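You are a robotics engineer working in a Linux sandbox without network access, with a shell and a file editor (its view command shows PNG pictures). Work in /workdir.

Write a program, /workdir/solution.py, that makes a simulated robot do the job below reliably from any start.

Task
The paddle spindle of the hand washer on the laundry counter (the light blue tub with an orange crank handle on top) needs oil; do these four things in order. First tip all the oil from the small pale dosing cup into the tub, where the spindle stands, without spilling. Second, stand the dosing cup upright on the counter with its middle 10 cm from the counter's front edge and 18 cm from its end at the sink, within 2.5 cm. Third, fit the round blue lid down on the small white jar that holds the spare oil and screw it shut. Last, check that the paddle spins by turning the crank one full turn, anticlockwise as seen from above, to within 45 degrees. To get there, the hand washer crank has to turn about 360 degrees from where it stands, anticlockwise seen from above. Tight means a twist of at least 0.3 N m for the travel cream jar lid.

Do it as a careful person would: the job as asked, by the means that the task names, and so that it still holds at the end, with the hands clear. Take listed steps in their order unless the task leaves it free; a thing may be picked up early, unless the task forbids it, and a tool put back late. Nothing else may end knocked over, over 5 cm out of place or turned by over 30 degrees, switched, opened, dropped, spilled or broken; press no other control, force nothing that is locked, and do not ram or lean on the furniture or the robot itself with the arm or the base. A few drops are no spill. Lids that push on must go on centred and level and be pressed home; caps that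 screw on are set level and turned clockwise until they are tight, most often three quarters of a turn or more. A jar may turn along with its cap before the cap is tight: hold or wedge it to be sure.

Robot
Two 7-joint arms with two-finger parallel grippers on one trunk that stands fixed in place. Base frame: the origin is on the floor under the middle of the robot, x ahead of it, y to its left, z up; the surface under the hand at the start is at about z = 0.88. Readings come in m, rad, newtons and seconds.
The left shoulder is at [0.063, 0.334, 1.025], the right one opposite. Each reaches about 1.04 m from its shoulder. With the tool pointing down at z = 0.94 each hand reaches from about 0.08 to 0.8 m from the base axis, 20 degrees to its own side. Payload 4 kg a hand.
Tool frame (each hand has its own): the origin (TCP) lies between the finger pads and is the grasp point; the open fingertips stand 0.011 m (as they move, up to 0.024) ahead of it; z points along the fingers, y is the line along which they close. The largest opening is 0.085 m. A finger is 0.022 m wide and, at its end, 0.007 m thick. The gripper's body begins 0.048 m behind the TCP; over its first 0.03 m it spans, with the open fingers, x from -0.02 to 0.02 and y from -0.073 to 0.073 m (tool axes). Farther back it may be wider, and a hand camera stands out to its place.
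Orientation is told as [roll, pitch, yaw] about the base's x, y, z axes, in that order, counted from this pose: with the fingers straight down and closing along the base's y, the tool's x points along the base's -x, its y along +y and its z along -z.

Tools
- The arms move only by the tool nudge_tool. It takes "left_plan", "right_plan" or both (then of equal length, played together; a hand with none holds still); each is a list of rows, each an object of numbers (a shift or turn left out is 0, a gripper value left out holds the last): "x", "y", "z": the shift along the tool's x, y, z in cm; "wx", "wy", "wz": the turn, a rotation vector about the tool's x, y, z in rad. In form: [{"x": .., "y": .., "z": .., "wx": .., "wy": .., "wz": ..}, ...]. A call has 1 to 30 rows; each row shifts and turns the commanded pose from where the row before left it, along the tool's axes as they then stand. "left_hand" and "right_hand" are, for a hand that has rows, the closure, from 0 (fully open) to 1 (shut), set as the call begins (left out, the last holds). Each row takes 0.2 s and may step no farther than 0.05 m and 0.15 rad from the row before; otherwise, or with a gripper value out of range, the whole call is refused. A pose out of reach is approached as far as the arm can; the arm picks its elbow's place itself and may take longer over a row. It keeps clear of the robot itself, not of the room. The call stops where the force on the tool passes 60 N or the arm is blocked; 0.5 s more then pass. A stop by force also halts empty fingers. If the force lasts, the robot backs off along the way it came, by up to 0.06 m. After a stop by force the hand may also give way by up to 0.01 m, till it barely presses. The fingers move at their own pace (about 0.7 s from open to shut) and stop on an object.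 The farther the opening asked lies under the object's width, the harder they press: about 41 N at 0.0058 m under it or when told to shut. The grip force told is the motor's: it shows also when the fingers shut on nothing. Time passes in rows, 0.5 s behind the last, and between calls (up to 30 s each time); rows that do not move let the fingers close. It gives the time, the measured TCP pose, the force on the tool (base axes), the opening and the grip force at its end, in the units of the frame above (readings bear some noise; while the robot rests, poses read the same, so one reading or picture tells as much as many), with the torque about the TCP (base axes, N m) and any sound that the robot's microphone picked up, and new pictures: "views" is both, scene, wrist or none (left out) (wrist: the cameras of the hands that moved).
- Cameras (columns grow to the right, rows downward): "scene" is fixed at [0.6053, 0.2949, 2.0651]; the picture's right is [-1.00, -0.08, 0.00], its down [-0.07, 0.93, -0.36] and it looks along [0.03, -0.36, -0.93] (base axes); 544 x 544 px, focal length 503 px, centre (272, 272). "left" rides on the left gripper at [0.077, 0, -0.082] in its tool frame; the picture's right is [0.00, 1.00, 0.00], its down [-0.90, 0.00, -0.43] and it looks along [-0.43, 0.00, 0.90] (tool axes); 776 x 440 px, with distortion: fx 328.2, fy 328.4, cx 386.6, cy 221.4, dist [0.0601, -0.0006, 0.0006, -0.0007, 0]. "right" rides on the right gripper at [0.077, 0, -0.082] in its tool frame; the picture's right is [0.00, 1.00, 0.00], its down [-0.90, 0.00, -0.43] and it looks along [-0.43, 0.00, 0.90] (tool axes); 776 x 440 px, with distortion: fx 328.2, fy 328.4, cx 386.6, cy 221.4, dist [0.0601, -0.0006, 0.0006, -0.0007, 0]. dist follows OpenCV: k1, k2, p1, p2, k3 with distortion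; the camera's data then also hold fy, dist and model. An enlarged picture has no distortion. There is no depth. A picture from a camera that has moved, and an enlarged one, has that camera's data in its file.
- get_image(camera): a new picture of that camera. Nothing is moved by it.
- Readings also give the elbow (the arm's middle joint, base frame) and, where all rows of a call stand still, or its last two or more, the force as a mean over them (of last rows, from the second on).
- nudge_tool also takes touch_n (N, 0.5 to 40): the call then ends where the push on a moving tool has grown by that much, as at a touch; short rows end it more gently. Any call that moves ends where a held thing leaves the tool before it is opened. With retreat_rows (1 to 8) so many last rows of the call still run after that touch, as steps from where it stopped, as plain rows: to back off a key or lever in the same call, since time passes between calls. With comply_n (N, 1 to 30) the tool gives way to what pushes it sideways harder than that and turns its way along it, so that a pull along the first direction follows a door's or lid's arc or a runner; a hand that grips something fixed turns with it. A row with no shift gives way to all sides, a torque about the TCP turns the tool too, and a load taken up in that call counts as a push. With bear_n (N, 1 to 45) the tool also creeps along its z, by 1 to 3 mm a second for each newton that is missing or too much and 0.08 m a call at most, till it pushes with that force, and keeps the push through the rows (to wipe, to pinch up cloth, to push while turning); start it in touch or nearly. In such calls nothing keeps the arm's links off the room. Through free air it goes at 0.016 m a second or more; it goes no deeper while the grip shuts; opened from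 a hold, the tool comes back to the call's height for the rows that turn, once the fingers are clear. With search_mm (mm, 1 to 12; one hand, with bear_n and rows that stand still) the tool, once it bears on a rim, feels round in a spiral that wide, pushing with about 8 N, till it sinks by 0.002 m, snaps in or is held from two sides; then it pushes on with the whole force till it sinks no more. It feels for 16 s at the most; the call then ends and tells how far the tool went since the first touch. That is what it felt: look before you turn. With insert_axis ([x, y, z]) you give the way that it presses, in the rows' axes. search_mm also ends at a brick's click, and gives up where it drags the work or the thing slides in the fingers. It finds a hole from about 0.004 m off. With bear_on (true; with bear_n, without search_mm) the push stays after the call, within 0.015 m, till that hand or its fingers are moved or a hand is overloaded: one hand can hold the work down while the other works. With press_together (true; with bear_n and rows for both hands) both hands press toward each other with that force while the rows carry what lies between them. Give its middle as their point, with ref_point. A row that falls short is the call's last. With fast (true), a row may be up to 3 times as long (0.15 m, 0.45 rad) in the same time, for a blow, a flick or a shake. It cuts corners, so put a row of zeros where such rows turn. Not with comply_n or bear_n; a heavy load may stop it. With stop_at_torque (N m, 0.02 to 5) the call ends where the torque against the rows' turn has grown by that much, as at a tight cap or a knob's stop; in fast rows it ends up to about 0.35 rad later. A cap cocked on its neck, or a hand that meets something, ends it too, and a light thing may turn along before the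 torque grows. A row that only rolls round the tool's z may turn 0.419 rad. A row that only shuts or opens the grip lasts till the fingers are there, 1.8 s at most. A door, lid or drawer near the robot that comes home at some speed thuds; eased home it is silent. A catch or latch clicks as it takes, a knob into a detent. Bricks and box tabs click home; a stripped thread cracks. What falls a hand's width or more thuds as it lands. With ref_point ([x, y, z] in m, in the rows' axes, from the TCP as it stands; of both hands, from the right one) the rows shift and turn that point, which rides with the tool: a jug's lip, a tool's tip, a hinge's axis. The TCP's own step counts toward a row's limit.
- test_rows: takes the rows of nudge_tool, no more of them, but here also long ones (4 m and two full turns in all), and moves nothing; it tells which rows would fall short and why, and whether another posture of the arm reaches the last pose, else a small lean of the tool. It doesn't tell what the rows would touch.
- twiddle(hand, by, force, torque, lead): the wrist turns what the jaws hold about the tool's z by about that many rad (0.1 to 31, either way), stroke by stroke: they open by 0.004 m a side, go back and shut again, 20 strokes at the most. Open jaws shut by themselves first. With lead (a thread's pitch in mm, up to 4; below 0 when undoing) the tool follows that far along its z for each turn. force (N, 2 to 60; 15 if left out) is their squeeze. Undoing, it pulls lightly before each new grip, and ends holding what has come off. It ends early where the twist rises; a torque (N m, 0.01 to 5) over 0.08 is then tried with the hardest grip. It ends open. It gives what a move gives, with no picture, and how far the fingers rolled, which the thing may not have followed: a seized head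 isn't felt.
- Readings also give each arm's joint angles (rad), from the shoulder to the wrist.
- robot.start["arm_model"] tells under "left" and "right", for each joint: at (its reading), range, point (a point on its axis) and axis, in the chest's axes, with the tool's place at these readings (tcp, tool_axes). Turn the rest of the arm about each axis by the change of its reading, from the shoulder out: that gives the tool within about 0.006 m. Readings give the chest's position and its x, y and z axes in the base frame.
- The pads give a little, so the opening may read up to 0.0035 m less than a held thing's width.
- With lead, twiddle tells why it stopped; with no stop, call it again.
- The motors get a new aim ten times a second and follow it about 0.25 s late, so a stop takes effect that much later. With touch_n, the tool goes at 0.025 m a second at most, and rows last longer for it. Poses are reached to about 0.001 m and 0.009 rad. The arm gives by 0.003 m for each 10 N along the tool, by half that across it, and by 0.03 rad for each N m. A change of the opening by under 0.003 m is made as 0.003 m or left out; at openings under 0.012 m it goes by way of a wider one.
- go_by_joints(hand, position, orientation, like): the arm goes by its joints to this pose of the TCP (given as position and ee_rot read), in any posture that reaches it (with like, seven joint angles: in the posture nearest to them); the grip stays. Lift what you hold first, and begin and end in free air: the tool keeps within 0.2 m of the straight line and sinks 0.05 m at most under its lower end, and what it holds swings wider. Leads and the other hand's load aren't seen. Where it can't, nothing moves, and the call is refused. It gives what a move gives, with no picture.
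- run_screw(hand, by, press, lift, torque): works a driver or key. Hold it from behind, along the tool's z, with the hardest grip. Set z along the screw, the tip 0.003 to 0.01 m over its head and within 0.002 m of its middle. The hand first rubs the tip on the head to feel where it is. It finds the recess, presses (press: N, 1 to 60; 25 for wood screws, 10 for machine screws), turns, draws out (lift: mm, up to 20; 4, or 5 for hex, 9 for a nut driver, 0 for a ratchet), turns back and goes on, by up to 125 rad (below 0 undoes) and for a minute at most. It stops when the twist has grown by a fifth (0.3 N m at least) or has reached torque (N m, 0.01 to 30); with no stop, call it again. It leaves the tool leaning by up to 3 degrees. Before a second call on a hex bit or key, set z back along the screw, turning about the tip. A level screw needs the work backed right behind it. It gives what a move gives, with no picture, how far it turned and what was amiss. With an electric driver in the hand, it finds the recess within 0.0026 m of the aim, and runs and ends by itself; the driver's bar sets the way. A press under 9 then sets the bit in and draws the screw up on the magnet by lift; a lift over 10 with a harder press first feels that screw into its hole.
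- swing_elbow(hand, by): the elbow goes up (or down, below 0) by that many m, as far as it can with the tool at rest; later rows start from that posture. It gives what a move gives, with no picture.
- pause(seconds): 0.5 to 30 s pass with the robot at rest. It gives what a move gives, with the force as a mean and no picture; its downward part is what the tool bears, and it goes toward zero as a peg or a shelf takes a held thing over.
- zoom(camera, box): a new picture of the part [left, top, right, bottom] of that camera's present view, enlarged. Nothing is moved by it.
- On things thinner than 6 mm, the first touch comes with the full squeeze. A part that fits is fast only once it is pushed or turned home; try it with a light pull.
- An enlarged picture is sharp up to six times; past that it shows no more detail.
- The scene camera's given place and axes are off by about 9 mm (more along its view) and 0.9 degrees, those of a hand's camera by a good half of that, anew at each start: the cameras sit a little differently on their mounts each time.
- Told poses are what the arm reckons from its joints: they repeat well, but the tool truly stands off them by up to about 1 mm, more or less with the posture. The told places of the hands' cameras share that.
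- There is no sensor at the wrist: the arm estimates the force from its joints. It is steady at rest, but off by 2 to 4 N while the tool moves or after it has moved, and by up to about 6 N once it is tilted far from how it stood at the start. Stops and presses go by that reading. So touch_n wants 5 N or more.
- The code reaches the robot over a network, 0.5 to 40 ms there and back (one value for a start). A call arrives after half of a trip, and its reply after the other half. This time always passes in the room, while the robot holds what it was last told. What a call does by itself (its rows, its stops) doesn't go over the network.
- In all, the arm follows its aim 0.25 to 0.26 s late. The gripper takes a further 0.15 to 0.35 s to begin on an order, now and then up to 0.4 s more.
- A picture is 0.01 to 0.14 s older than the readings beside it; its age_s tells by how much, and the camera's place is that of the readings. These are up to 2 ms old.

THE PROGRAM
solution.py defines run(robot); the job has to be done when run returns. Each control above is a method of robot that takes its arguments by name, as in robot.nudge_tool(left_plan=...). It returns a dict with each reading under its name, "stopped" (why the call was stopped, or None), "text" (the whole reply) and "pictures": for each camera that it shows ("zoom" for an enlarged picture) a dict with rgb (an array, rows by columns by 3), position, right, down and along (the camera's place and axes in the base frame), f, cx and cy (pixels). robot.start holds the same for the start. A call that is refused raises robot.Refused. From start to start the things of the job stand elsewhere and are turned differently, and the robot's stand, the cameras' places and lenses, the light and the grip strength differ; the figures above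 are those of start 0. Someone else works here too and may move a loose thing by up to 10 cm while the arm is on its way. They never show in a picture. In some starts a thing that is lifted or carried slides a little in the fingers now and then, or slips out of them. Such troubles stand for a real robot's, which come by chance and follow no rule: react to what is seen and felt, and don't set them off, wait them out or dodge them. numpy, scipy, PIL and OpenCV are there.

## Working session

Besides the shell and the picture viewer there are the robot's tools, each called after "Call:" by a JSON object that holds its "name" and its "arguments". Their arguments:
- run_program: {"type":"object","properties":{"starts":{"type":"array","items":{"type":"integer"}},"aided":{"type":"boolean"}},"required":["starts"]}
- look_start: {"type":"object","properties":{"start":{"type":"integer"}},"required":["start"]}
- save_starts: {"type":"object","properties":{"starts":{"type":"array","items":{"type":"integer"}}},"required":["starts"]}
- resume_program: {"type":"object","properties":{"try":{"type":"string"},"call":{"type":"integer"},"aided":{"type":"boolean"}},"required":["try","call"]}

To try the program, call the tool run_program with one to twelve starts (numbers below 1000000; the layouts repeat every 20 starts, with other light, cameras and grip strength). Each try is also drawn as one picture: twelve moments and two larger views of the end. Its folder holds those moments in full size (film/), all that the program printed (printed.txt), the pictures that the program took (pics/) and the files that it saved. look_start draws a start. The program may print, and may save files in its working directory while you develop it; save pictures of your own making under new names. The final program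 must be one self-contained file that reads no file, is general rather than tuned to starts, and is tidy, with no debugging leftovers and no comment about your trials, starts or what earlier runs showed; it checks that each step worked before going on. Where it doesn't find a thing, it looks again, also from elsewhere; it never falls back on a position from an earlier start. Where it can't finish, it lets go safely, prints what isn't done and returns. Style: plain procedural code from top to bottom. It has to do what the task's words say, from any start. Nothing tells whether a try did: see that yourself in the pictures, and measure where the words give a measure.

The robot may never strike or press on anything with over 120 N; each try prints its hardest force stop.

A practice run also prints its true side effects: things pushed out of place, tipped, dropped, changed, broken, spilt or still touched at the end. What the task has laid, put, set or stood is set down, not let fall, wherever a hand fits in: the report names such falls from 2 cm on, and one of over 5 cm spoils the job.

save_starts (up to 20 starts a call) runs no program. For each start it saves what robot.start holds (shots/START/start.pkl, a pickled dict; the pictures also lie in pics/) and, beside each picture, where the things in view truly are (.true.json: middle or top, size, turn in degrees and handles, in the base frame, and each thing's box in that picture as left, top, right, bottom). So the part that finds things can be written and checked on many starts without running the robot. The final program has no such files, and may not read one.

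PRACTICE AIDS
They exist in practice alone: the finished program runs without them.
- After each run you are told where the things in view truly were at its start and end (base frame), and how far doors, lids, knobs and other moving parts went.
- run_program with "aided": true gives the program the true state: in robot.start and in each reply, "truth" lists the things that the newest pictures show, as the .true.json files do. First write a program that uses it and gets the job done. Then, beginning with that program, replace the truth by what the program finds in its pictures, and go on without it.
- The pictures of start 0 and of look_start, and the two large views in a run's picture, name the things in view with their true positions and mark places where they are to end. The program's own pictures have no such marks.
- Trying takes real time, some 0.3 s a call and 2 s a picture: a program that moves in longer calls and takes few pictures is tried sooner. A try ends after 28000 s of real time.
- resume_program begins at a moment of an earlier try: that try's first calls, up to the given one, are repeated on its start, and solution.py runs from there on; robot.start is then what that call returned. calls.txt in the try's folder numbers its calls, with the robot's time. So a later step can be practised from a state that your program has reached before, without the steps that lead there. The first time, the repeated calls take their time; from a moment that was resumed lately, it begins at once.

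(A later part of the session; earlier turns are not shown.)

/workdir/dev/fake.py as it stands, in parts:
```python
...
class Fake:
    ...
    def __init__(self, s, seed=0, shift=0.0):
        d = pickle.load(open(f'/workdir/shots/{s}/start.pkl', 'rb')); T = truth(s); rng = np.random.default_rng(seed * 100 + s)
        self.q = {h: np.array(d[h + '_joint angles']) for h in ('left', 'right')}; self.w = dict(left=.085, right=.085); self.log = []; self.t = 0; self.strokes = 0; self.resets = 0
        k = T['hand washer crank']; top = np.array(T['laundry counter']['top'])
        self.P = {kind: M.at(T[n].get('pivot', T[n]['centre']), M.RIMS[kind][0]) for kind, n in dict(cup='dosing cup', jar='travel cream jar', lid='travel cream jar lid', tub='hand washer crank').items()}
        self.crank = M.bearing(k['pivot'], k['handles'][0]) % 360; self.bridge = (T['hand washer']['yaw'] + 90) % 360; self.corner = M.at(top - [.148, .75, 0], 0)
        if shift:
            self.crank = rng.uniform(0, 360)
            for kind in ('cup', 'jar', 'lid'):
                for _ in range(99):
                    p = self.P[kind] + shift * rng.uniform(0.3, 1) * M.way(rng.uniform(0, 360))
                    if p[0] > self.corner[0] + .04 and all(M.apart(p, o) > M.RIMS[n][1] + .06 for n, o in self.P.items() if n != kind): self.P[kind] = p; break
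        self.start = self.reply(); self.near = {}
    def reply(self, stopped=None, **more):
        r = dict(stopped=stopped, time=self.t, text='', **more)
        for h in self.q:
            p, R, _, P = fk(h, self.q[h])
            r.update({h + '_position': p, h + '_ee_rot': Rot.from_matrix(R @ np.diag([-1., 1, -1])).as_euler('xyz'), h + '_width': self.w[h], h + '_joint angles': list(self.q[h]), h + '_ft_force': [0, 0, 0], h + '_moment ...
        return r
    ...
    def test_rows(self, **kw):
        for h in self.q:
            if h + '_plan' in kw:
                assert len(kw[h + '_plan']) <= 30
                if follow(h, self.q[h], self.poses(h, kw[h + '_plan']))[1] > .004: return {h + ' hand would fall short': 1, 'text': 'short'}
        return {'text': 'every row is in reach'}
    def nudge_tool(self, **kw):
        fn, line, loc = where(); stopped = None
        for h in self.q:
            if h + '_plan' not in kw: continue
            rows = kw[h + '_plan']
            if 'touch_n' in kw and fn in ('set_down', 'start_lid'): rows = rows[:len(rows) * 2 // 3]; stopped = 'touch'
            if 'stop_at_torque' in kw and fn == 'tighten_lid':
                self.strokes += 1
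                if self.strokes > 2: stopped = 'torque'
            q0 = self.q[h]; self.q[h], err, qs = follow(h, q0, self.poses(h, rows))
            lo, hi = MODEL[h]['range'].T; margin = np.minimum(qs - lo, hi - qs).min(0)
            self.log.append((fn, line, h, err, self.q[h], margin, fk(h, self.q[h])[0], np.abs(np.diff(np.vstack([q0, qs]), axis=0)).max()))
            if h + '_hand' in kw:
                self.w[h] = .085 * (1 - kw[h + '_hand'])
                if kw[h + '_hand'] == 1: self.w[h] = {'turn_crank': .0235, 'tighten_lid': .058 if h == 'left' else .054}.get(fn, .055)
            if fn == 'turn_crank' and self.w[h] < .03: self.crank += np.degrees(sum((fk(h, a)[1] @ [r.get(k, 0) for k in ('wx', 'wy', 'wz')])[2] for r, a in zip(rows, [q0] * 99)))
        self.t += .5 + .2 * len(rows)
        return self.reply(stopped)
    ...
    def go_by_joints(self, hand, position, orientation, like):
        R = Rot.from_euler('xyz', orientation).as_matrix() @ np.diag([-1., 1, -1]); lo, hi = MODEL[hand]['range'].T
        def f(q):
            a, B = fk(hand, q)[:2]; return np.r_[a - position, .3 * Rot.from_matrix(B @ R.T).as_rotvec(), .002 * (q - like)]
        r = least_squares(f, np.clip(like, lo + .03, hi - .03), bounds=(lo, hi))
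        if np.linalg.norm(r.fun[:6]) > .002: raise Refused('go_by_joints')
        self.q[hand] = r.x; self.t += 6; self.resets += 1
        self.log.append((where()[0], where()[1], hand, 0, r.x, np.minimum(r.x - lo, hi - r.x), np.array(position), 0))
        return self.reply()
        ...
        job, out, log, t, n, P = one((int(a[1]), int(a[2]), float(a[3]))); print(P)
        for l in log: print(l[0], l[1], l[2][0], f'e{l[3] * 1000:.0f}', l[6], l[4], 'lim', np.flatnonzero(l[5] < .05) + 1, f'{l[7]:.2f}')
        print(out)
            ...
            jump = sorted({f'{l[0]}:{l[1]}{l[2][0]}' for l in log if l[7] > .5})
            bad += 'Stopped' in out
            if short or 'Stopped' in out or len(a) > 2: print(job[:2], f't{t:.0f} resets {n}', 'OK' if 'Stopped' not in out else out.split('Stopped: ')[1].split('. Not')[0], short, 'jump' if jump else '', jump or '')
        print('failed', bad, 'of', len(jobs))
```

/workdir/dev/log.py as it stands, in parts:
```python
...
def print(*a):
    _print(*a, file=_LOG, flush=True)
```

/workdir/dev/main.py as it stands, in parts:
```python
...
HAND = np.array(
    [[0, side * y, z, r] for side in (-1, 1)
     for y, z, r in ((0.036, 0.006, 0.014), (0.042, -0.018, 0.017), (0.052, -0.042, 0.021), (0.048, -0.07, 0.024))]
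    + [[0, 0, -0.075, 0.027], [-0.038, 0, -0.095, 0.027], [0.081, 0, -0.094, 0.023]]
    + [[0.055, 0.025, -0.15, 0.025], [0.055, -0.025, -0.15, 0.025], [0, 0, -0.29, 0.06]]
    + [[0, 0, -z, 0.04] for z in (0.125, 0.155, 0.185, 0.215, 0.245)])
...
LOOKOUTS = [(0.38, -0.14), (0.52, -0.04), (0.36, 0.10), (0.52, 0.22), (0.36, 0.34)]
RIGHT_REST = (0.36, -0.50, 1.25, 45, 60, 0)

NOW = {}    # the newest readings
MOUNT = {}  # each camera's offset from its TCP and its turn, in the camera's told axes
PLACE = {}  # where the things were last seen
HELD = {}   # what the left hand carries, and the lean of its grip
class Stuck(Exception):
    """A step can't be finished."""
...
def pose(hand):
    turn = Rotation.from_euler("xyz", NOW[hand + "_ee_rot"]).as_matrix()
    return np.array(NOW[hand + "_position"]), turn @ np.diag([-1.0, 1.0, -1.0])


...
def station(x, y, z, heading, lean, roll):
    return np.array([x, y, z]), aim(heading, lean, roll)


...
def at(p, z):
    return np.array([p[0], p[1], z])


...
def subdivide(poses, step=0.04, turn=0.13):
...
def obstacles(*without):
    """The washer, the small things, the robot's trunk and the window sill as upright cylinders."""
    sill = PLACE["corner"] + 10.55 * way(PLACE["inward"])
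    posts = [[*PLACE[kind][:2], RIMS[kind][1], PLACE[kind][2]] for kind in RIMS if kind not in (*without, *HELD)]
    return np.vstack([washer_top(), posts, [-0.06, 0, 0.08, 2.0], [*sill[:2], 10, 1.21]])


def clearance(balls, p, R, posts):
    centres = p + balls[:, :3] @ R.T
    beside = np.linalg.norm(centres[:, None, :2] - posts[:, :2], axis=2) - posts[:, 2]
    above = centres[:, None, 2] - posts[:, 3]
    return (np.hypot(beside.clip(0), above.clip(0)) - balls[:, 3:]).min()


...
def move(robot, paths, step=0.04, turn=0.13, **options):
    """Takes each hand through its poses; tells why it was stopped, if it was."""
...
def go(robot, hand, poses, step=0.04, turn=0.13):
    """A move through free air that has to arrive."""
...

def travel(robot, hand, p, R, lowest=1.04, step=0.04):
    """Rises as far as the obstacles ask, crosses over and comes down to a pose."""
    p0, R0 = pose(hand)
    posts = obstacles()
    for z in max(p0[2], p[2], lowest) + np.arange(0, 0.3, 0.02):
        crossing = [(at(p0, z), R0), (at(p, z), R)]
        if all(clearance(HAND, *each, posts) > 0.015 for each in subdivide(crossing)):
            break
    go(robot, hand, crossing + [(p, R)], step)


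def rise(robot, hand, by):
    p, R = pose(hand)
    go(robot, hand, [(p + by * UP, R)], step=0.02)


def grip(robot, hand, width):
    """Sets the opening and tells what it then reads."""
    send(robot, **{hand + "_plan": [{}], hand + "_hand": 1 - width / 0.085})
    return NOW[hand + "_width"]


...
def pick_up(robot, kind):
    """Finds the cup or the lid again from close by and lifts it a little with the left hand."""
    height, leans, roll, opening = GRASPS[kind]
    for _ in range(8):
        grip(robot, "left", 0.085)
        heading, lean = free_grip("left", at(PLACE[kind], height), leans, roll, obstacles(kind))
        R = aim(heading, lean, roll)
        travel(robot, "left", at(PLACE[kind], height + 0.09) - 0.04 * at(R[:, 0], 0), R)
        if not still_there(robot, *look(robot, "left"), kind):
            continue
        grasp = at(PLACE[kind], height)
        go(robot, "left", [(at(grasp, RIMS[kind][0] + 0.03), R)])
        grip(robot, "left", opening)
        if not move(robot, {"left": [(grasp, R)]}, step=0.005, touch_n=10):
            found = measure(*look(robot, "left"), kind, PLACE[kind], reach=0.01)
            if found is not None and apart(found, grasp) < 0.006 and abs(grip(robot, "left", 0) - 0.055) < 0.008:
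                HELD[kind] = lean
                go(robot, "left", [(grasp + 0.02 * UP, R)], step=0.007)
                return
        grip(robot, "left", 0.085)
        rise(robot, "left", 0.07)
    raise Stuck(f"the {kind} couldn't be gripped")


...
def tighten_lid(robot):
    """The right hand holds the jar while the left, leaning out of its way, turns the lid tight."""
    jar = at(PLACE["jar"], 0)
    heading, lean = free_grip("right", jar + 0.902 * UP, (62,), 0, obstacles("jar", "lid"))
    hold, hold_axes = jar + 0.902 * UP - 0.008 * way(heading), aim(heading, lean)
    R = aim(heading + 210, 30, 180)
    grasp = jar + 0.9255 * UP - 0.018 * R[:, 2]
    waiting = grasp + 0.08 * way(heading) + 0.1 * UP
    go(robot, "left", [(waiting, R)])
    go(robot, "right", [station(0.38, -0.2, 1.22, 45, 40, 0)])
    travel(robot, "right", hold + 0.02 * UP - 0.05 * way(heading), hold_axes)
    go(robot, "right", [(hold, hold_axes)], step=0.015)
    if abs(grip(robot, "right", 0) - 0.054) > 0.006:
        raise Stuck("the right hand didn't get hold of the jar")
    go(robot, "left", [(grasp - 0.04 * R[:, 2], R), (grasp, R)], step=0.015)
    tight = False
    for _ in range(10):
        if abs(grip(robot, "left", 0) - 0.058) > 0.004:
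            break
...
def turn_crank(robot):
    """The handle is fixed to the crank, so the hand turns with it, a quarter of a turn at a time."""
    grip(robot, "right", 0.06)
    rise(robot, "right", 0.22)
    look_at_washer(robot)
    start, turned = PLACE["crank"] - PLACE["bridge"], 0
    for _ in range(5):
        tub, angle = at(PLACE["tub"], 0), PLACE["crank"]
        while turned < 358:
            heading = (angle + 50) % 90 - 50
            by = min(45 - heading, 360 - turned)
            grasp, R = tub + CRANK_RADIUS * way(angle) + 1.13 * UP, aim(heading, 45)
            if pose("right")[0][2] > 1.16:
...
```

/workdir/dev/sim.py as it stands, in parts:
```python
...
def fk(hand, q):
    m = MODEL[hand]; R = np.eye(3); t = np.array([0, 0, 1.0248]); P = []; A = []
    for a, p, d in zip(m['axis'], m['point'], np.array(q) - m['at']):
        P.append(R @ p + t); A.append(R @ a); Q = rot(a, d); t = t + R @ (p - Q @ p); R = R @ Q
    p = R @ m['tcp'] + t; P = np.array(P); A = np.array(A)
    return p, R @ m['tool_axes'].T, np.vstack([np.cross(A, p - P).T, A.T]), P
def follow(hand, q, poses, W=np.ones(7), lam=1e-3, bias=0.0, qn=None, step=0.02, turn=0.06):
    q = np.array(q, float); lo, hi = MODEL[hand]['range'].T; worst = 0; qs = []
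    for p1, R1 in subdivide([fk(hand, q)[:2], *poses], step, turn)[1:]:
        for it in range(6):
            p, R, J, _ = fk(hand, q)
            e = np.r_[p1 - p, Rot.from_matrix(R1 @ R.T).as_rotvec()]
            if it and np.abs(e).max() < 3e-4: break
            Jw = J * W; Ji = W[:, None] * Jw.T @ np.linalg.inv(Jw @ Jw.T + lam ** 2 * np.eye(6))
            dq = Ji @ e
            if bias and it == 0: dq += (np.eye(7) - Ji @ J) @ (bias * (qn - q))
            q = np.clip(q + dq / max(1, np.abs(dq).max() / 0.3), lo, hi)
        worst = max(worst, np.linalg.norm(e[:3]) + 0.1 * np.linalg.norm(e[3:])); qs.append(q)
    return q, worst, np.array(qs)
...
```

Call:
{"name": "run_program", "arguments": {"starts": [3,13,14,18], "aided": true}}

```text
start 3: the program ran to its end; ended at 224 s after 99 calls; force stops 0; side effects: none; picture: runs/021_start3/film.png
truly, at the start (base frame, m): dosing cup middle [0.309, -0.059, 0.908], turned 78.0 degrees; hand washer middle [0.635, -0.228, 0.98], turned 83.0 degrees; laundry counter top [0.428, 0.38, 0.88], turned -90.0 degrees; travel cream jar middle [0.352, 0.262, 0.903], turned -123.0 degrees; hand washer crank middle [0.662, -0.231, 1.028], turned to -0.0 degrees (shut 0.0, open 360.0); blue sock middle [0.428, 0.085, 0.883], its own corners [[0.478, 0.161, 0.883], [0.419, 0.184, 0.883], [0.35, 0.018, 0.883], [0.406, -0.029, 0.883]], 100% lying open; scouring sponge middle [0.4, -0.32, 0.896]; travel cream jar lid middle [0.58, 0.06, 0.886], turned 90.0 degrees; red sock middle [0.536, 0.304, 0.883], its own corners [[0.557, 0.392, 0.883], [0.494, 0.394, 0.883], [0.486, 0.214, 0.883], [0.555, 0.189, 0.883]], 100% lying open
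truly, at the end (base frame, m): dosing cup middle [0.379, -0.187, 0.908], turned 77.0 degrees; hand washer middle [0.631, -0.231, 0.98], turned 81.0 degrees; laundry counter top [0.428, 0.38, 0.88], turned -90.0 degrees; travel cream jar middle [0.354, 0.261, 0.903], turned -128.0 degrees; hand washer crank middle [0.657, -0.233, 1.028], turned to 365.6 degrees (shut 0.0, open 360.0); travel cream jar lid middle [0.354, 0.261, 0.924], turned -171.0 degrees; red sock middle [0.536, 0.304, 0.883], its own corners [[0.557, 0.392, 0.883], [0.494, 0.394, 0.883], [0.486, 0.214, 0.883], [0.555, 0.189, 0.883]], 100% lying open; green flannel middle [0.437, 0.553, 0.883], its own corners [[0.575, 0.411, 0.886], [0.581, 0.67, 0.888], [0.317, 0.684, 0.883], [0.309, 0.424, 0.883]], 100% lying open; blue sock middle [0.428, 0.085, 0.883], its own corners [[0.478, 0.161, 0.883], [0.419, 0.184, 0.883], [0.35, 0.018, 0.883], [0.406, -0.029, 0.883]], 100% lying open; laundry soap bar middle [0.66, 0.17, 0.893], turned 90.0 degrees; canvas shoe middle [0.7, 0.48, 0.943], turned 98.0 degrees; scouring sponge middle [0.4, -0.32, 0.896]
truly, parts that move: hand washer crank turns from 0 (shut) to 360 (open) degrees: -0 at the start, -0 to 365.6 on the way, 365.6 at the end; right laundry counter door turns from 0 (shut) to 100 (open) degrees: 0 at the start, 0 to 0 on the way, 0 at the end; mould remover spray trigger turns from 0 (shut) to 20 (open) degrees: -0 at the start, -0 to -0 on the way, -0 at the end; tap spout turns from 0 (shut) to 60 (open) degrees: 0 at the start, 0 to 0 on the way, 0 at the end; hot tap turns from 0 (shut) to 85 (open) degrees: 0 at the start, 0 to 0 on the way, 0 at the end
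Done: pour the oil into the tub.
Done: stand the cup at its place.
Done: screw the lid on the jar.
Done: turn the crank once.

start 13: the program ran to its end; ended at 122 s after 58 calls; force stops 0; side effects: none; picture: runs/021_start13/film.png
truly, at the start (base frame, m): dosing cup middle [0.399, -0.04, 0.908], turned -20.0 degrees; hand washer middle [0.682, -0.169, 0.98], turned -7.0 degrees; laundry counter top [0.378, 0.43, 0.88], turned -90.0 degrees; travel cream jar middle [0.304, 0.367, 0.903], turned 26.0 degrees; hand washer crank middle [0.679, -0.195, 1.028], turned to -0.0 degrees (shut 0.0, open 360.0); blue sock middle [0.378, 0.135, 0.883], its own corners [[0.427, 0.211, 0.883], [0.369, 0.234, 0.883], [0.3, 0.068, 0.883], [0.356, 0.021, 0.883]], 100% lying open; scouring sponge middle [0.35, -0.27, 0.896]; travel cream jar lid middle [0.53, 0.11, 0.886], turned 90.0 degrees; red sock middle [0.486, 0.354, 0.883], its own corners [[0.507, 0.442, 0.883], [0.444, 0.444, 0.883], [0.436, 0.265, 0.883], [0.505, 0.239, 0.883]], 100% lying open
truly, at the end (base frame, m): dosing cup middle [0.325, -0.142, 0.908], turned -22.0 degrees; hand washer middle [0.682, -0.169, 0.98], turned -7.0 degrees; laundry counter top [0.378, 0.43, 0.88], turned -90.0 degrees; travel cream jar middle [0.307, 0.365, 0.903], turned 17.0 degrees; hand washer crank middle [0.679, -0.195, 1.028], turned to -0.0 degrees (shut 0.0, open 360.0); travel cream jar lid middle [0.307, 0.365, 0.925], turned -100.0 degrees; red sock middle [0.486, 0.354, 0.883], its own corners [[0.507, 0.442, 0.883], [0.444, 0.444, 0.883], [0.436, 0.265, 0.883], [0.505, 0.239, 0.883]], 100% lying open; blue sock middle [0.378, 0.135, 0.883], its own corners [[0.427, 0.211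, 0.883], [0.369, 0.234, 0.883], [0.3, 0.068, 0.883], [0.356, 0.021, 0.883]], 100% lying open; green flannel middle [0.387, 0.603, 0.883], its own corners [[0.524, 0.461, 0.886], [0.531, 0.721, 0.888], [0.267, 0.735, 0.883], [0.259, 0.475, 0.883]], 100% lying open; top middle laundry counter drawer middle [0.397, 0.43, 0.671], slid to 0.0 (shut 0.0, open 0.38); laundry soap bar middle [0.61, 0.22, 0.893], turned 90.0 degrees; canvas shoe middle [0.65, 0.53, 0.943], turned 98.0 degrees; tap spout middle [0.704, -0.65, 1.13], turned to 0.0 degrees (shut 0.0, open 60.0); scouring sponge middle [0.35, -0.27, 0.896]
truly, parts that move: hand washer crank turns from 0 (shut) to 360 (open) degrees: -0 at the start, -0 to -0 on the way, -0 at the end; tap spout turns from 0 (shut) to 60 (open) degrees: 0 at the start, 0 to 0 on the way, 0 at the end; top middle laundry counter drawer slides from 0 (shut) to 380 (open) mm: 0 at the start, 0 to 0 on the way, 0 at the end
Done: pour the oil into the tub.
Done: stand the cup at its place.
Stopped: the left arm doesn't reach [0.3  0.37 1.  ]. Not done: screw the lid on the jar; turn the crank once.

start 14: the program ran to its end; ended at 232 s after 103 calls; force stops 0; side effects: none; picture: runs/021_start14/film.png
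truly, at the start (base frame, m): dosing cup middle [0.336, 0.062, 0.908], turned 25.0 degrees; hand washer middle [0.621, -0.263, 0.98], turned -86.0 degrees; laundry counter top [0.428, 0.33, 0.88], turned -90.0 degrees; travel cream jar middle [0.318, 0.185, 0.903], turned -114.0 degrees; hand washer crank middle [0.594, -0.265, 1.028], turned to 0.0 degrees (shut 0.0, open 360.0); blue sock middle [0.428, 0.035, 0.883], its own corners [[0.477, 0.111, 0.883], [0.419, 0.134, 0.883], [0.35, -0.032, 0.883], [0.406, -0.079, 0.883]], 100% lying open; scouring sponge middle [0.4, -0.37, 0.896]; travel cream jar lid middle [0.58, 0.01, 0.886], turned 90.0 degrees; red sock middle [0.536, 0.254, 0.883], its own corners [[0.557, 0.342, 0.883], [0.494, 0.344, 0.883], [0.486, 0.165, 0.883], [0.555, 0.139, 0.883]], 100% lying open
truly, at the end (base frame, m): dosing cup middle [0.381, -0.24, 0.908], turned -49.0 degrees; hand washer middle [0.621, -0.262, 0.98], turned -86.0 degrees; laundry counter top [0.428, 0.33, 0.88], turned -90.0 degrees; travel cream jar middle [0.32, 0.178, 0.903], turned -141.0 degrees; hand washer crank middle [0.594, -0.264, 1.028], turned to 361.5 degrees (shut 0.0, open 360.0); travel cream jar lid middle [0.32, 0.178, 0.924], turned 157.0 degrees; red sock middle [0.536, 0.254, 0.883], its own corners [[0.557, 0.342, 0.883], [0.494, 0.344, 0.883], [0.486, 0.165, 0.883], [0.555, 0.139, 0.883]], 100% lying open; blue sock middle [0.428, 0.035, 0.883], its own corners [[0.477, 0.111, 0.883], [0.419, 0.134, 0.883], [0.35, -0.032, 0.883], [0.406, -0.079, 0.883]], 100% lying open; green flannel middle [0.437, 0.503, 0.883], its own corners [[0.574, 0.361, 0.886], [0.581, 0.621, 0.888], [0.317, 0.635, 0.883], [0.309, 0.375, 0.883]], 100% lying open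; laundry soap bar middle [0.66, 0.12, 0.893], turned 90.0 degrees; scouring sponge middle [0.4, -0.37, 0.896]; canvas shoe middle [0.7, 0.43, 0.943], turned 98.0 degrees
truly, parts that move: hand washer crank turns from 0 (shut) to 360 (open) degrees: 0 at the start, 0 to 361.5 on the way, 361.5 at the end; top middle laundry counter drawer slides from 0 (shut) to 380 (open) mm: 0 at the start, 0 to 0 on the way, 0 at the end
Done: pour the oil into the tub.
Done: stand the cup at its place.
Done: screw the lid on the jar.
Done: turn the crank once.

start 18: the program ran to its end; ended at 75 s after 34 calls; force stops 0; side effects: none; picture: runs/021_start18/film.png
truly, at the start (base frame, m): dosing cup middle [0.254, 0.143, 0.908], turned 167.0 degrees; hand washer middle [0.62, -0.261, 0.98], turned -96.0 degrees; laundry counter top [0.378, 0.38, 0.88], turned -90.0 degrees; travel cream jar middle [0.363, 0.299, 0.903], turned 40.0 degrees; hand washer crank middle [0.593, -0.258, 1.028], turned to 0.0 degrees (shut 0.0, open 360.0); blue sock middle [0.378, 0.085, 0.883], its own corners [[0.428, 0.161, 0.883], [0.369, 0.184, 0.883], [0.3, 0.018, 0.883], [0.356, -0.029, 0.883]], 100% lying open; scouring sponge middle [0.35, -0.32, 0.896]; travel cream jar lid middle [0.53, 0.06, 0.886], turned 90.0 degrees; red sock middle [0.486, 0.304, 0.883], its own corners [[0.507, 0.392, 0.883], [0.444, 0.394, 0.883], [0.436, 0.214, 0.883], [0.505, 0.189, 0.883]], 100% lying open; laundry soap bar middle [0.61, 0.17, 0.893], turned 90.0 degrees
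truly, at the end (base frame, m): dosing cup middle [0.255, 0.143, 0.908], turned 166.0 degrees; hand washer middle [0.62, -0.261, 0.98], turned -96.0 degrees; laundry counter top [0.378, 0.38, 0.88], turned -90.0 degrees; travel cream jar middle [0.363, 0.299, 0.903], turned 40.0 degrees; hand washer crank middle [0.593, -0.258, 1.028], turned to -0.0 degrees (shut 0.0, open 360.0); blue sock middle [0.378, 0.085, 0.883], its own corners [[0.428, 0.161, 0.883], [0.369, 0.184, 0.883], [0.3, 0.018, 0.883], [0.356, -0.029, 0.883]], 100% lying open; scouring sponge middle [0.35, -0.32, 0.896]; tap spout middle [0.704, -0.7, 1.13], turned to 0.0 degrees (shut 0.0, open 60.0); red sock middle [0.486, 0.304, 0.883], its own corners [[0.507, 0.392, 0.883], [0.444, 0.394, 0.883], [0.436, 0.214, 0.883], [0.505, 0.189, 0.883]], 100% lying open; travel cream jar lid middle [0.53, 0.06, 0.886], turned 90.0 degrees
truly, parts that move: hand washer crank turns from 0 (shut) to 360 (open) degrees: 0 at the start, 0 to 0 on the way, -0 at the end; mould remover spray trigger turns from 0 (shut) to 20 (open) degrees: -0 at the start, -0 to -0 on the way, -0 at the end; tap spout turns from 0 (shut) to 60 (open) degrees: 0 at the start, 0 to 0 on the way, 0 at the end
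Stopped: the left arm was stopped: stopped in row 20 (left hand): the arm was blocked (forearm on something outside); the commanded pose is now the measured one. Not done: pour the oil into the tub; stand the cup at its place; screw the lid on the jar; turn the crank once.
```

```bash
cd /workdir/dev; for s in 13 18; do echo == $s; grep -E '^[0-9]+ [a-z_]+:[0-9]+ l' ../runs/021_start$s/log.txt | sed -E 's/ F \[.*\}//' | awk '!s[$2 $9]++' | cut -c1-190 | tail -22; done
```

```text
== 13
34 pick_up:539 l t80.6 [0.3175, -0.12, 0.9997] q [1.9,0.3,1.1,2.4,-2.4,0.5,2.3] 
35 pick_up:542 l t86.3 [0.5349, 0.071, 0.9924] q [0.3,0.6,-0.3,1.2,-3.0,-1.4,0.8] 
36 pick_up:543 l t87.0 [0.5348, 0.0709, 0.9928] q [0.3,0.6,-0.3,1.2,-3.0,-1.4,0.8] 
37 pick_up:546 l t88.2 [0.5308, 0.1099, 0.9229] q [0.2,0.7,-0.5,1.4,-2.8,-1.1,0.7] 
38 pick_up:547 l t89.1 [0.5308, 0.1098, 0.9222] q [0.2,0.7,-0.5,1.4,-2.8,-1.1,0.7] 
39 pick_up:548 l t90.6 [0.5298, 0.1104, 0.9026] q [0.1,0.7,-0.5,1.4,-2.8,-1.1,0.7] 
40 pick_up:549 l t91.3 [0.5298, 0.1103, 0.9026] q [0.1,0.7,-0.5,1.4,-2.8,-1.1,0.7] 
41 pick_up:550 l t93.0 [0.5299, 0.1103, 0.9028] q [0.1,0.7,-0.5,1.4,-2.8,-1.1,0.7] 
42 pick_up:552 l t94.1 [0.5303, 0.1098, 0.9218] q [0.1,0.7,-0.5,1.4,-2.8,-1.1,0.7] 
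43 start_lid:625 l t97.4 [0.3442, 0.3193, 0.9798] q [-0.8,0.1,-0.9,2.0,-3.1,-1.1,0.7] 
44 start_lid:626 l t98.2 [0.3443, 0.3193, 0.9798] q [-0.8,0.1,-0.9,2.0,-3.1,-1.1,0.7] 
45 start_lid:636 l t100.2 [0.3043, 0.3665, 0.9576] q [-1.6,0.2,-1.6,2.2,-2.9,-1.0,0.7] 
46 start_lid:637 l t103.9 [0.3043, 0.366, 0.9445] q [-1.5,0.3,-1.6,2.2,-2.8,-1.0,0.5] stopped in row 16 (left hand): the force on the tool changed by as much as was asked; the commanded pose
47 start_lid:639 l t105.2 [0.3048, 0.366, 0.9443] q [-1.5,0.3,-1.6,2.2,-2.8,-1.0,0.5] 
48 start_lid:641 l t108.4 [0.3045, 0.3656, 0.9433] q [-1.3,0.7,-1.8,2.2,-2.4,-1.2,1.3] 
49 start_lid:641 l t111.5 [0.3045, 0.3664, 0.9423] q [-1.2,1.0,-2.0,2.2,-2.3,-1.6,2.2] 
50 start_lid:641 l t114.6 [0.3051, 0.3666, 0.9418] q [-0.8,1.4,-2.4,2.2,-2.3,-2.0,3.1] 
51 start_lid:643 l t116.1 [0.3049, 0.3666, 0.9418] q [-0.8,1.4,-2.4,2.2,-2.3,-2.0,3.1] 
52 start_lid:644 l t117.1 [0.3035, 0.3658, 0.9483] q [-0.8,1.4,-2.4,2.2,-2.3,-2.1,3.1] left hand out of reach, approached as far as the arm can: row 2 (row 2: joint 6, 7 at its end (1 is at 
54 start_lid:644 l t118.5 [0.3019, 0.3633, 0.964] q [-0.8,1.3,-2.4,2.2,-2.3,-2.1,3.1] left hand out of reach, approached as far as the arm can: row 1 (row 1: joint 6, 7 at its end (1 is at t
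55 let_go:743 l t119.6 [0.3019, 0.3633, 0.9639] q [-0.8,1.3,-2.4,2.2,-2.3,-2.0,3.1] 
56 let_go:745 l t120.3 [0.3007, 0.3621, 0.9737] q [-0.8,1.3,-2.4,2.2,-2.3,-2.0,3.1] left hand out of reach, approached as far as the arm can: row 1 (row 1: joint 6, 7 at its end (1 is at the
== 18
10 survey:522 l t15.2 [0.3805, 0.3402, 1.2002] q [0.4,-0.3,0.3,1.6,0.1,1.4,-0.1] 
12 pick_up:539 l t20.9 [0.3805, 0.3401, 1.2001] q [0.4,-0.3,0.3,1.6,0.1,1.4,-0.1] 
13 pick_up:542 l t26.0 [0.2616, 0.1635, 1.0009] q [1.8,-0.9,1.5,2.3,-0.1,0.8,1.6] 
14 pick_up:543 l t26.8 [0.2619, 0.1635, 1.0009] q [1.8,-0.9,1.5,2.3,-0.1,0.8,1.6] 
15 pick_up:546 l t27.7 [0.2544, 0.1431, 0.965] q [1.9,-0.9,1.6,2.4,-0.1,0.7,1.6] 
16 pick_up:547 l t28.5 [0.2541, 0.1426, 0.9648] q [1.9,-0.9,1.6,2.4,-0.1,0.7,1.6] 
17 pick_up:548 l t31.2 [0.2537, 0.1411, 0.9103] q [2.0,-1.0,1.8,2.5,0.1,0.5,1.6] 
18 pick_up:549 l t31.9 [0.2546, 0.1416, 0.9103] q [2.0,-1.0,1.8,2.5,0.0,0.5,1.7] 
19 pick_up:550 l t33.8 [0.2544, 0.1415, 0.9108] q [2.0,-1.0,1.8,2.5,0.0,0.5,1.7] 
20 pick_up:552 l t34.9 [0.2544, 0.1426, 0.9297] q [2.0,-1.0,1.7,2.4,0.0,0.6,1.6] 
21 pour_oil:580 l t43.5 [0.6122, -0.1678, 1.1992] q [1.2,0.6,1.1,1.2,-1.4,1.0,1.0] 
22 pour_oil:580 l t44.5 [0.6307, -0.1836, 1.1992] q [1.2,0.7,1.2,1.1,-1.3,1.0,0.9] 
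23 pour_oil:581 l t45.3 [0.6307, -0.1835, 1.1991] q [1.2,0.7,1.2,1.1,-1.3,1.0,0.9] 
24 pour_oil:587 l t46.9 [0.6327, -0.1821, 1.1059] q [1.2,0.7,1.1,1.3,-1.5,0.9,1.2] 
25 pour_oil:588 l t53.4 [0.6424, -0.1953, 1.1282] q [1.3,0.9,1.4,1.6,-2.3,1.1,3.1] 
26 pour_oil:588 l t57.9 [0.611, -0.2034, 1.1631] q [1.2,1.7,2.4,1.7,-3.1,1.5,3.1] left hand out of reach, approached as far as the arm can: row 20 (row 20: joint 5, 7 at its end (1 is at the
27 set_down:565 l t63.4 [0.2529, 0.1408, 0.9287] q [2.2,-0.6,2.2,2.4,-0.6,0.8,2.5] the left forearm leant on something, up to 8 N | hardest press of base, trunk or arm so far: 70 N | stops s
28 set_down:566 l t66.5 [0.2546, 0.1419, 0.9106] q [2.2,-0.7,2.3,2.5,-0.6,0.7,2.5] hardest press of base, trunk or arm so far: 70 N | stops so far: 1 | stopped in row 12 (left hand): the for
29 set_down:568 l t67.8 [0.2546, 0.1419, 0.9106] q [2.2,-0.7,2.3,2.5,-0.6,0.7,2.5] hardest press of base, trunk or arm so far: 70 N | stops so far: 1
30 set_down:570 l t69.5 [0.2591, 0.1645, 0.9994] q [2.0,-0.4,2.1,2.3,-0.6,1.1,2.4] hardest press of base, trunk or arm so far: 70 N | stops so far: 1
31 let_go:743 l t70.2 [0.259, 0.1643, 0.9994] q [2.0,-0.4,2.1,2.3,-0.6,1.1,2.4] hardest press of base, trunk or arm so far: 70 N | stops so far: 1
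32 let_go:745 l t73.2 [0.259, 0.165, 1.2199] q [2.1,0.1,2.6,1.8,-0.8,2.1,2.2] hardest press of base, trunk or arm so far: 70 N | stops so far: 1
```

```bash
cd /workdir/dev; cat > fitik.py <<'E'
import json, glob, numpy as np, sys
from sim import *
np.set_printoptions(precision=2, suppress=True, linewidth=200)
def load(pat='021*'):
    out = []
    for d in sorted(glob.glob('/workdir/runs/' + pat)):
        C = [json.loads(l) for l in open(d + '/calls.jsonl')]
        for a, b in zip(C, C[1:]):
            if b['name'] != 'nudge_tool' or b['r']['stopped'] or 'bear_n' in b['kw']: continue
            for h in ('left', 'right'):
                rows = b['kw'].get(h + '_plan')
                if not rows: continue
                q0, q1 = np.array(a['r'][h + '_joint angles']), np.array(b['r'][h + '_joint angles'])
                if np.abs(q1 - q0).max() < 0.15: continue
                p, R = fk(h, q0)[:2]; P = []
                for r in rows:
                    p = p + R @ np.array([r.get(k, 0) for k in 'xyz']) / 100; R = R @ Rot.from_rotvec([r.get(k, 0) for k in ('wx', 'wy', 'wz')]).as_matrix(); P.append((p, R))
                out.append((d[-7:] + ' ' + b['tag'], h, q0, P, q1))
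    return out
if __name__ == '__main__':
    D = load(); E = []
    for tag, h, q0, P, q1 in D:
        q, w, qs = follow(h, q0, P); E.append(np.abs(q - q1).max())
        if E[-1] > 0.25: print(tag, h[0], len(P), q0, '->', q1, 'sim', q)
    print(len(D), np.percentile(E, [25, 50, 75, 90]))
E
python fitik.py
```

```text
start13 start_lid:625 l 13 [ 0.14  0.66 -0.51  1.42 -2.81 -1.14  0.69] -> [-0.82  0.08 -0.9   2.04 -3.06 -1.06  0.69] sim [-0.42  0.05 -0.47  2.05 -3.05 -1.05  0.76]
start13 start_lid:636 l 6 [-0.82  0.08 -0.9   2.04 -3.06 -1.06  0.69] -> [-1.62  0.21 -1.63  2.18 -2.89 -0.99  0.67] sim [-0.93 -0.01 -0.76  2.18 -3.05 -0.97  1.  ]
start14 pick_up:542 l 29 [ 0.61 -0.28  0.42  1.63  0.18  1.42 -0.17] -> [ 0.54 -0.01  0.58  0.75 -0.01  2.05  0.04] sim [-0.85 -1.41 -1.14  2.02 -0.72  1.04 -0.59]
start14 turn_crank:722 r 10 [ 0.75 -0.08  0.58  1.95  0.18  0.49 -0.18] -> [ 1.77 -0.48  1.71  1.7  -0.13  0.83  0.95] sim [ 0.51  0.29  1.13  1.7  -1.08  1.32  1.67]
start14 turn_crank:719 r 13 [-0.14  0.38  0.23  1.41 -0.88  1.13  1.43] -> [ 1.09  0.71  1.41  1.38 -0.23  0.96 -0.7 ] sim [ 0.99  0.56  1.06  1.37  0.14  0.95 -0.97]
start18 pour_oil:580 l 30 [ 2.   -0.98  1.74  2.44  0.    0.56  1.64] -> [ 1.18  0.63  1.15  1.2  -1.35  1.03  1.03] sim [ 3.05 -0.59  2.15  1.23  0.42  0.6   0.08]
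start18 let_go:745 l 12 [ 1.95 -0.37  2.1   2.33 -0.62  1.12  2.36] -> [ 2.15  0.13  2.61  1.82 -0.82  2.05  2.17] sim [ 1.82  0.18  2.35  1.82 -0.84  2.04  2.22]
_start3 pick_up:542 l 17 [ 0.6  -0.28  0.42  1.63  0.17  1.42 -0.16] -> [ 1.29 -0.01  0.29  2.39 -0.14 -0.02  0.15] sim [ 1.72 -0.03  0.73  2.4  -0.03 -0.02  0.06]
_start3 pick_up:546 l 2 [ 1.29 -0.01  0.29  2.39 -0.14 -0.02  0.15] -> [ 1.08  0.14  0.09  2.38  0.08 -0.16 -0.07] sim [ 1.51  0.16  0.6   2.39  0.63 -0.21 -0.62]
_start3 pour_oil:580 l 28 [ 1.07  0.26  0.1   2.44  0.14 -0.34 -0.12] -> [ 0.44  0.71 -0.45  0.67  0.17  1.02  0.18] sim [ 0.33  0.78 -0.87  0.66  0.56  1.07  0.04]
_start3 turn_crank:719 r 13 [ 0.    0.4   0.03  1.38 -0.73  0.9   1.14] -> [ 1.07  0.83  1.29  1.04 -0.21  1.22 -0.92] sim [ 1.    0.75  1.02  1.02  0.04  1.22 -1.06]
_start3 turn_crank:719 r 13 [ 0.39  0.21  0.51  1.67 -0.89  0.93  1.3 ] -> [ 1.36  0.76  1.46  1.33 -0.16  1.15 -0.93] sim [ 1.23  0.56  0.99  1.34  0.28  1.15 -1.26]
136 [0.01 0.02 0.04 0.2 ]
```

```bash
cd /workdir/dev; python - <<'E'
s=open('sim.py').read()
old=s[s.index("            Jw = J * W;"):s.index("            q = np.clip(q + dq")]
new='''            w = W.copy()
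            for _ in range(3):
                Jw = J * w; Ji = w[:, None] * Jw.T @ np.linalg.inv(Jw @ Jw.T + lam ** 2 * np.eye(6))
                dq = Ji @ e
                stuck = ((q <= lo + 1e-6) & (dq < 0)) | ((q >= hi - 1e-6) & (dq > 0))
                if not stuck.any(): break
                w[stuck] = 0
            if bias and it == 0: dq += (np.eye(7) - Ji @ J) @ (bias * (qn - q))
'''
s=s.replace(old,new).replace("for it in range(6)","for it in range(its)").replace("turn=0.06)","turn=0.06, its=8)")
open('sim.py','w').write(s)
E
cat > /tmp/f.py <<'E'
import sys; sys.path.insert(0,'/workdir/dev')
from fitik import *
D = load()
def ev(name, **k):
    E = np.array([np.abs(follow(h, q0, P, **k)[0] - q1).max() for tag, h, q0, P, q1 in D]); print(name, np.percentile(E, [25, 50, 75, 90, 95]).round(3).tolist(), (E>.25).sum(), E.clip(0,.5).mean().round(4))
ev('base')
ev('lam .02', lam=.02); ev('lam .05', lam=.05, its=20)
ev('coarse', step=.05, turn=.15); ev('fine', step=.01, turn=.03)
for i in (0,2,4,6):
    for f in (.8,1.25):
        W=np.ones(7); W[i]=f; ev(f'w{i+1} {f}', W=W)
E
OMP_NUM_THREADS=1 python /tmp/f.py
```

```text
base [0.009, 0.021, 0.044, 0.157, 0.384] 9 0.0614
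lam .02 [0.011, 0.02, 0.04, 0.133, 0.23] 7 0.0563
lam .05 [0.01, 0.019, 0.038, 0.131, 0.286] 8 0.0569
coarse [0.012, 0.022, 0.043, 0.165, 0.385] 10 0.0646
fine [0.01, 0.019, 0.043, 0.15, 0.375] 9 0.0611
w1 0.8 [0.014, 0.029, 0.113, 0.419, 0.843] 17 0.1022
w1 1.25 [0.017, 0.033, 0.083, 0.162, 0.336] 10 0.0738
w3 0.8 [0.019, 0.04, 0.105, 0.308, 0.778] 14 0.1
w3 1.25 [0.016, 0.029, 0.081, 0.21, 0.331] 13 0.08
w5 0.8 [0.013, 0.03, 0.056, 0.167, 0.323] 8 0.0679
w5 1.25 [0.011, 0.026, 0.087, 0.225, 0.523] 13 0.0837
w7 0.8 [0.017, 0.043, 0.142, 0.228, 0.416] 13 0.0985
w7 1.25 [0.014, 0.034, 0.136, 0.421, 0.86] 17 0.1086
```

```bash
cd /workdir/dev; cp main.py main_v1.py; python - <<'E'
s=open('main.py').read()
s=s.replace('''RIGHT_REST = (0.36, -0.50, 1.25, 45, 60, 0)
''','''RIGHT_REST = (0.36, -0.50, 1.25, 45, 60, 0)
# A pose in free air for each arm, and the plain posture that it takes up there.
HUB = {"left": ((0.58, 0.10, 1.24, -25, 25, 0), [0.4, 0.3, 0, 1.0, 0, 1.4, 0]),
       "right": ((0.58, -0.28, 1.28, 6, 30, 0), [0.1, 0.2, 0, 1.1, 0, 1.3, 0])}
''')
old=s[s.index("def travel("):s.index("def rise(")]
new='''def crossing(hand, p, R, lowest=1.04):
    """The way to a pose: up as far as the things on the counter ask, across and down."""
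    p0, R0 = pose(hand)
    posts = obstacles()
    for floor in lowest + np.arange(0, 0.25, 0.02):
        poses = [(at(p0, max(p0[2], floor)), R0), (at(p, max(p[2], floor)), R)]
        if all(clearance(HAND, *each, posts[posts[:, 3] < 1.2]) > 0.015 for each in subdivide(poses)):
            break
    return poses + [(p, R)]


def travel(robot, hand, p, R, lowest=1.04, step=0.04):
    go(robot, hand, crossing(hand, p, R, lowest), step)


def straighten(robot, hand):
    """Long moves let the elbow sink and wind the wrist up; this restores the plain posture."""
    place, posture = HUB[hand]
    p, R = station(*place)
    move(robot, {hand: crossing(hand, p, R)})
    if NOW["stopped"] or pose(hand)[0][2] < 1.2:
        raise Stuck(f"the {hand} arm doesn't get clear of the counter")
    turn = Rotation.from_matrix(R @ np.diag([-1.0, 1.0, -1.0])).as_euler("xyz")
    NOW.update(robot.go_by_joints(hand=hand, position=p.tolist(), orientation=turn.tolist(), like=posture))


'''
s=s.replace(old,new)
s=s.replace('''    for _ in range(8):
        grip(robot, "left", 0.085)
        heading''','''    straighten(robot, "left")
    for _ in range(8):
        grip(robot, "left", 0.085)
        heading''')
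s=s.replace('''    go(robot, "right", [station(0.38, -0.2, 1.22, 45, 40, 0)])
''','''    straighten(robot, "right")
''')
s=s.replace('''    rise(robot, "right", 0.22)
''','''    straighten(robot, "right")
''')
open('main.py','w').write(s)
s=open('sim.py').read(); s=s.replace("lam=1e-3","lam=0.02"); open('sim.py','w').write(s)
s=open('fake.py').read()
s=s.replace("self.start = self.reply(); self.near = {}","self.start = self.reply(); self.W = np.exp(rng.normal(0, .07, 7)) if seed else np.ones(7)")
s=s.replace("follow(h, q0, self.poses(h, rows))","follow(h, q0, self.poses(h, rows), self.W)").replace("self.poses(h, kw[h + '_plan']))[1]","self.poses(h, kw[h + '_plan']), self.W)[1]")
s=s.replace("np.abs(np.diff(np.vstack([q0, qs]), axis=0)).max()))","np.abs(np.diff(np.vstack([q0, qs]), axis=0)).max(), min(fk(h, a)[3][3][2] for a in qs[::-3])))")
s=s.replace("np.array(position), 0))","np.array(position), 0, 1.4))")
s=s.replace("            bad += 'Stopped' in out\n","            bad += 'Stopped' in out; low = sorted({f'{l[0]}:{l[1]}{l[2][0]}' for l in log if l[8] < 1.2}); jump = jump + (['LOW'] + low if low else [])\n            for l in log:\n                for j in np.flatnonzero(l[5] < .1): lim[f'{l[0]}:{l[1]}{l[2][0]} q{j + 1}'].add(job)\n")
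s=s.replace("bad = 0\n","bad = 0; import collections; lim = collections.defaultdict(set)\n").replace("        print('failed'","        print({k: len(v) for k, v in sorted(lim.items())})\n        print('failed'")
s=s.replace("f'{l[7]:.2f}')","f'{l[7]:.2f} el {l[8]:.2f}')")
open('fake.py','w').write(s)
E
export OMP_NUM_THREADS=1 OPENBLAS_NUM_THREADS=1; time python fake.py 0 1 v 2>&1 | tail -30
```

```text
(0, 0) t179 resets 3 the left arm doesn't reach [0.42 0.37 1.14] ['let_go:764l q[6]', 'pick_up:561l q[4]', 'tighten_lid:700l q[6]'] jump ['tighten_lid:700l', 'LOW', 'pour_oil:600r', 'survey:550r']
(1, 0) t238 resets 4 OK []  
(2, 0) t242 resets 4 OK []  
(3, 0) t47 resets 1 the left arm doesn't reach [ 0.31 -0.06  0.93] ['pick_up:561l q[]', 'pick_up:565l q[1]', 'pick_up:567l q[1]', 'pick_up:571l q[1]', 'set_down:584l q[1]'] jump ['pick_up:565l']
(4, 0) t179 resets 3 the left arm doesn't reach [0.42 0.43 1.14] ['let_go:764l q[6]', 'tighten_lid:700l q[6]'] jump ['tighten_lid:700l']
(5, 0) t235 resets 4 OK [] jump ['LOW', 'pour_oil:600r', 'survey:550r']
(6, 0) t142 resets 3 the right arm doesn't reach [0.31 0.06 0.92] ['tighten_lid:683r q[4]'] jump ['LOW', 'let_go:762r', 'tighten_lid:683r']
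(7, 0) t177 resets 3 the left arm doesn't reach [0.41 0.43 1.14] ['let_go:764l q[6]', 'tighten_lid:700l q[6]'] jump ['tighten_lid:700l']
(8, 0) t178 resets 3 the left arm doesn't reach [0.46 0.46 1.14] ['let_go:764l q[6]', 'tighten_lid:700l q[6]']  
(9, 0) t234 resets 4 OK [] jump ['tighten_lid:700l', 'LOW', 'pour_oil:600r', 'survey:550r']
(10, 0) t237 resets 4 OK [] jump ['tighten_lid:700l']
(11, 0) t75 resets 1 the left arm doesn't reach [ 0.61 -0.23  1.14] ['pour_oil:607l q[5 7]'] jump ['LOW', 'pour_oil:607l', 'set_down:584l']
(12, 0) t179 resets 3 the left arm doesn't reach [0.42 0.46 1.14] ['let_go:764l q[6]', 'tighten_lid:700l q[6]'] jump ['LOW', 'pour_oil:607l', 'pour_oil:609l']
(13, 0) t236 resets 4 OK [] jump ['tighten_lid:700l']
(14, 0) t144 resets 3 the right arm doesn't reach [0.29 0.13 0.92] ['tighten_lid:683r q[1 4]'] jump ['tighten_lid:683r']
(15, 0) t240 resets 4 OK ['pick_up:561l q[]', 'pick_up:565l q[]'] jump ['pick_up:565l']
(16, 0) t237 resets 4 OK ['pick_up:561l q[7]'] jump ['pick_up:561l', 'tighten_lid:700l', 'LOW', 'pour_oil:600r', 'survey:550r']
(17, 0) t236 resets 4 OK []  
(18, 0) t238 resets 4 OK [] jump ['straighten:248l', 'tighten_lid:700l']
(19, 0) t236 resets 4 OK []  
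{'let_go:762l q1': 1, 'let_go:762l q4': 1, 'let_go:762l q6': 5, 'let_go:762r q1': 1, 'let_go:762r q4': 2, 'let_go:764l q1': 1, 'let_go:764l q4': 1, 'let_go:764l q6': 5, 'let_go:764r q1': 1, 'let_go:764r q4': 2, 'pick_up:561l q4': 1, 'pick_up:561l q5': 1, 'pick_up:561l q6': 1, 'pick_up:561l q7': 1, 'pick_up:562l q5': 1, 'pick_up:562l q7': 1, 'pick_up:565l q1': 1, 'pick_up:565l q5': 1, 'pick_up:565l q7': 1, 'pick_up:566l q1': 1, 'pick_up:566l q5': 1, 'pick_up:566l q7': 1, 'pick_up:567l q1': 1, 'pick_up:567l q4': 6, 'pick_up:567l q5': 1, 'pick_up:567l q7': 3, 'pick_up:568l q1': 1, 'pick_up:568l q4': 6, 'pick_up:568l q5': 1, 'pick_up:568l q7': 3, 'pick_up:569l q1': 1, 'pick_up:569l q4': 6, 'pick_up:569l q5': 1, 'pick_up:569l q7': 3, 'pick_up:571l q1': 1, 'pick_up:571l q4': 5, 'pick_up:571l q5': 1, 'pick_up:571l q7': 2, 'pour_oil:599l q5': 1, 'pour_oil:599l q7': 1, 'pour_oil:600l q7': 1, 'pour_oil:607l q5': 4, 'pour_oil:607l q7': 1, 'pour_oil:609l q5': 3, 'set_down:584l q1': 1, 'set_down:584l q4': 1, 'set_down:584l q5': 1, 'set_down:584l q6': 1, 'set_down:584l q7': 1, 'set_down:585l q7': 1, 'set_down:587l q7': 1, 'set_down:589l q7': 1, 'straighten:248l q7': 1, 'survey:538l q6': 20, 'survey:538r q6': 20, 'survey:540r q6': 20, 'tighten_lid:683r q1': 1, 'tighten_lid:683r q4': 2, 'tighten_lid:687l q4': 1, 'tighten_lid:690l q4': 1, 'tighten_lid:697l q4': 1, 'tighten_lid:700l q6': 16}
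failed 9 of 20
real	0m36.451s
user	1m7.955s
sys	0m0.361s
```

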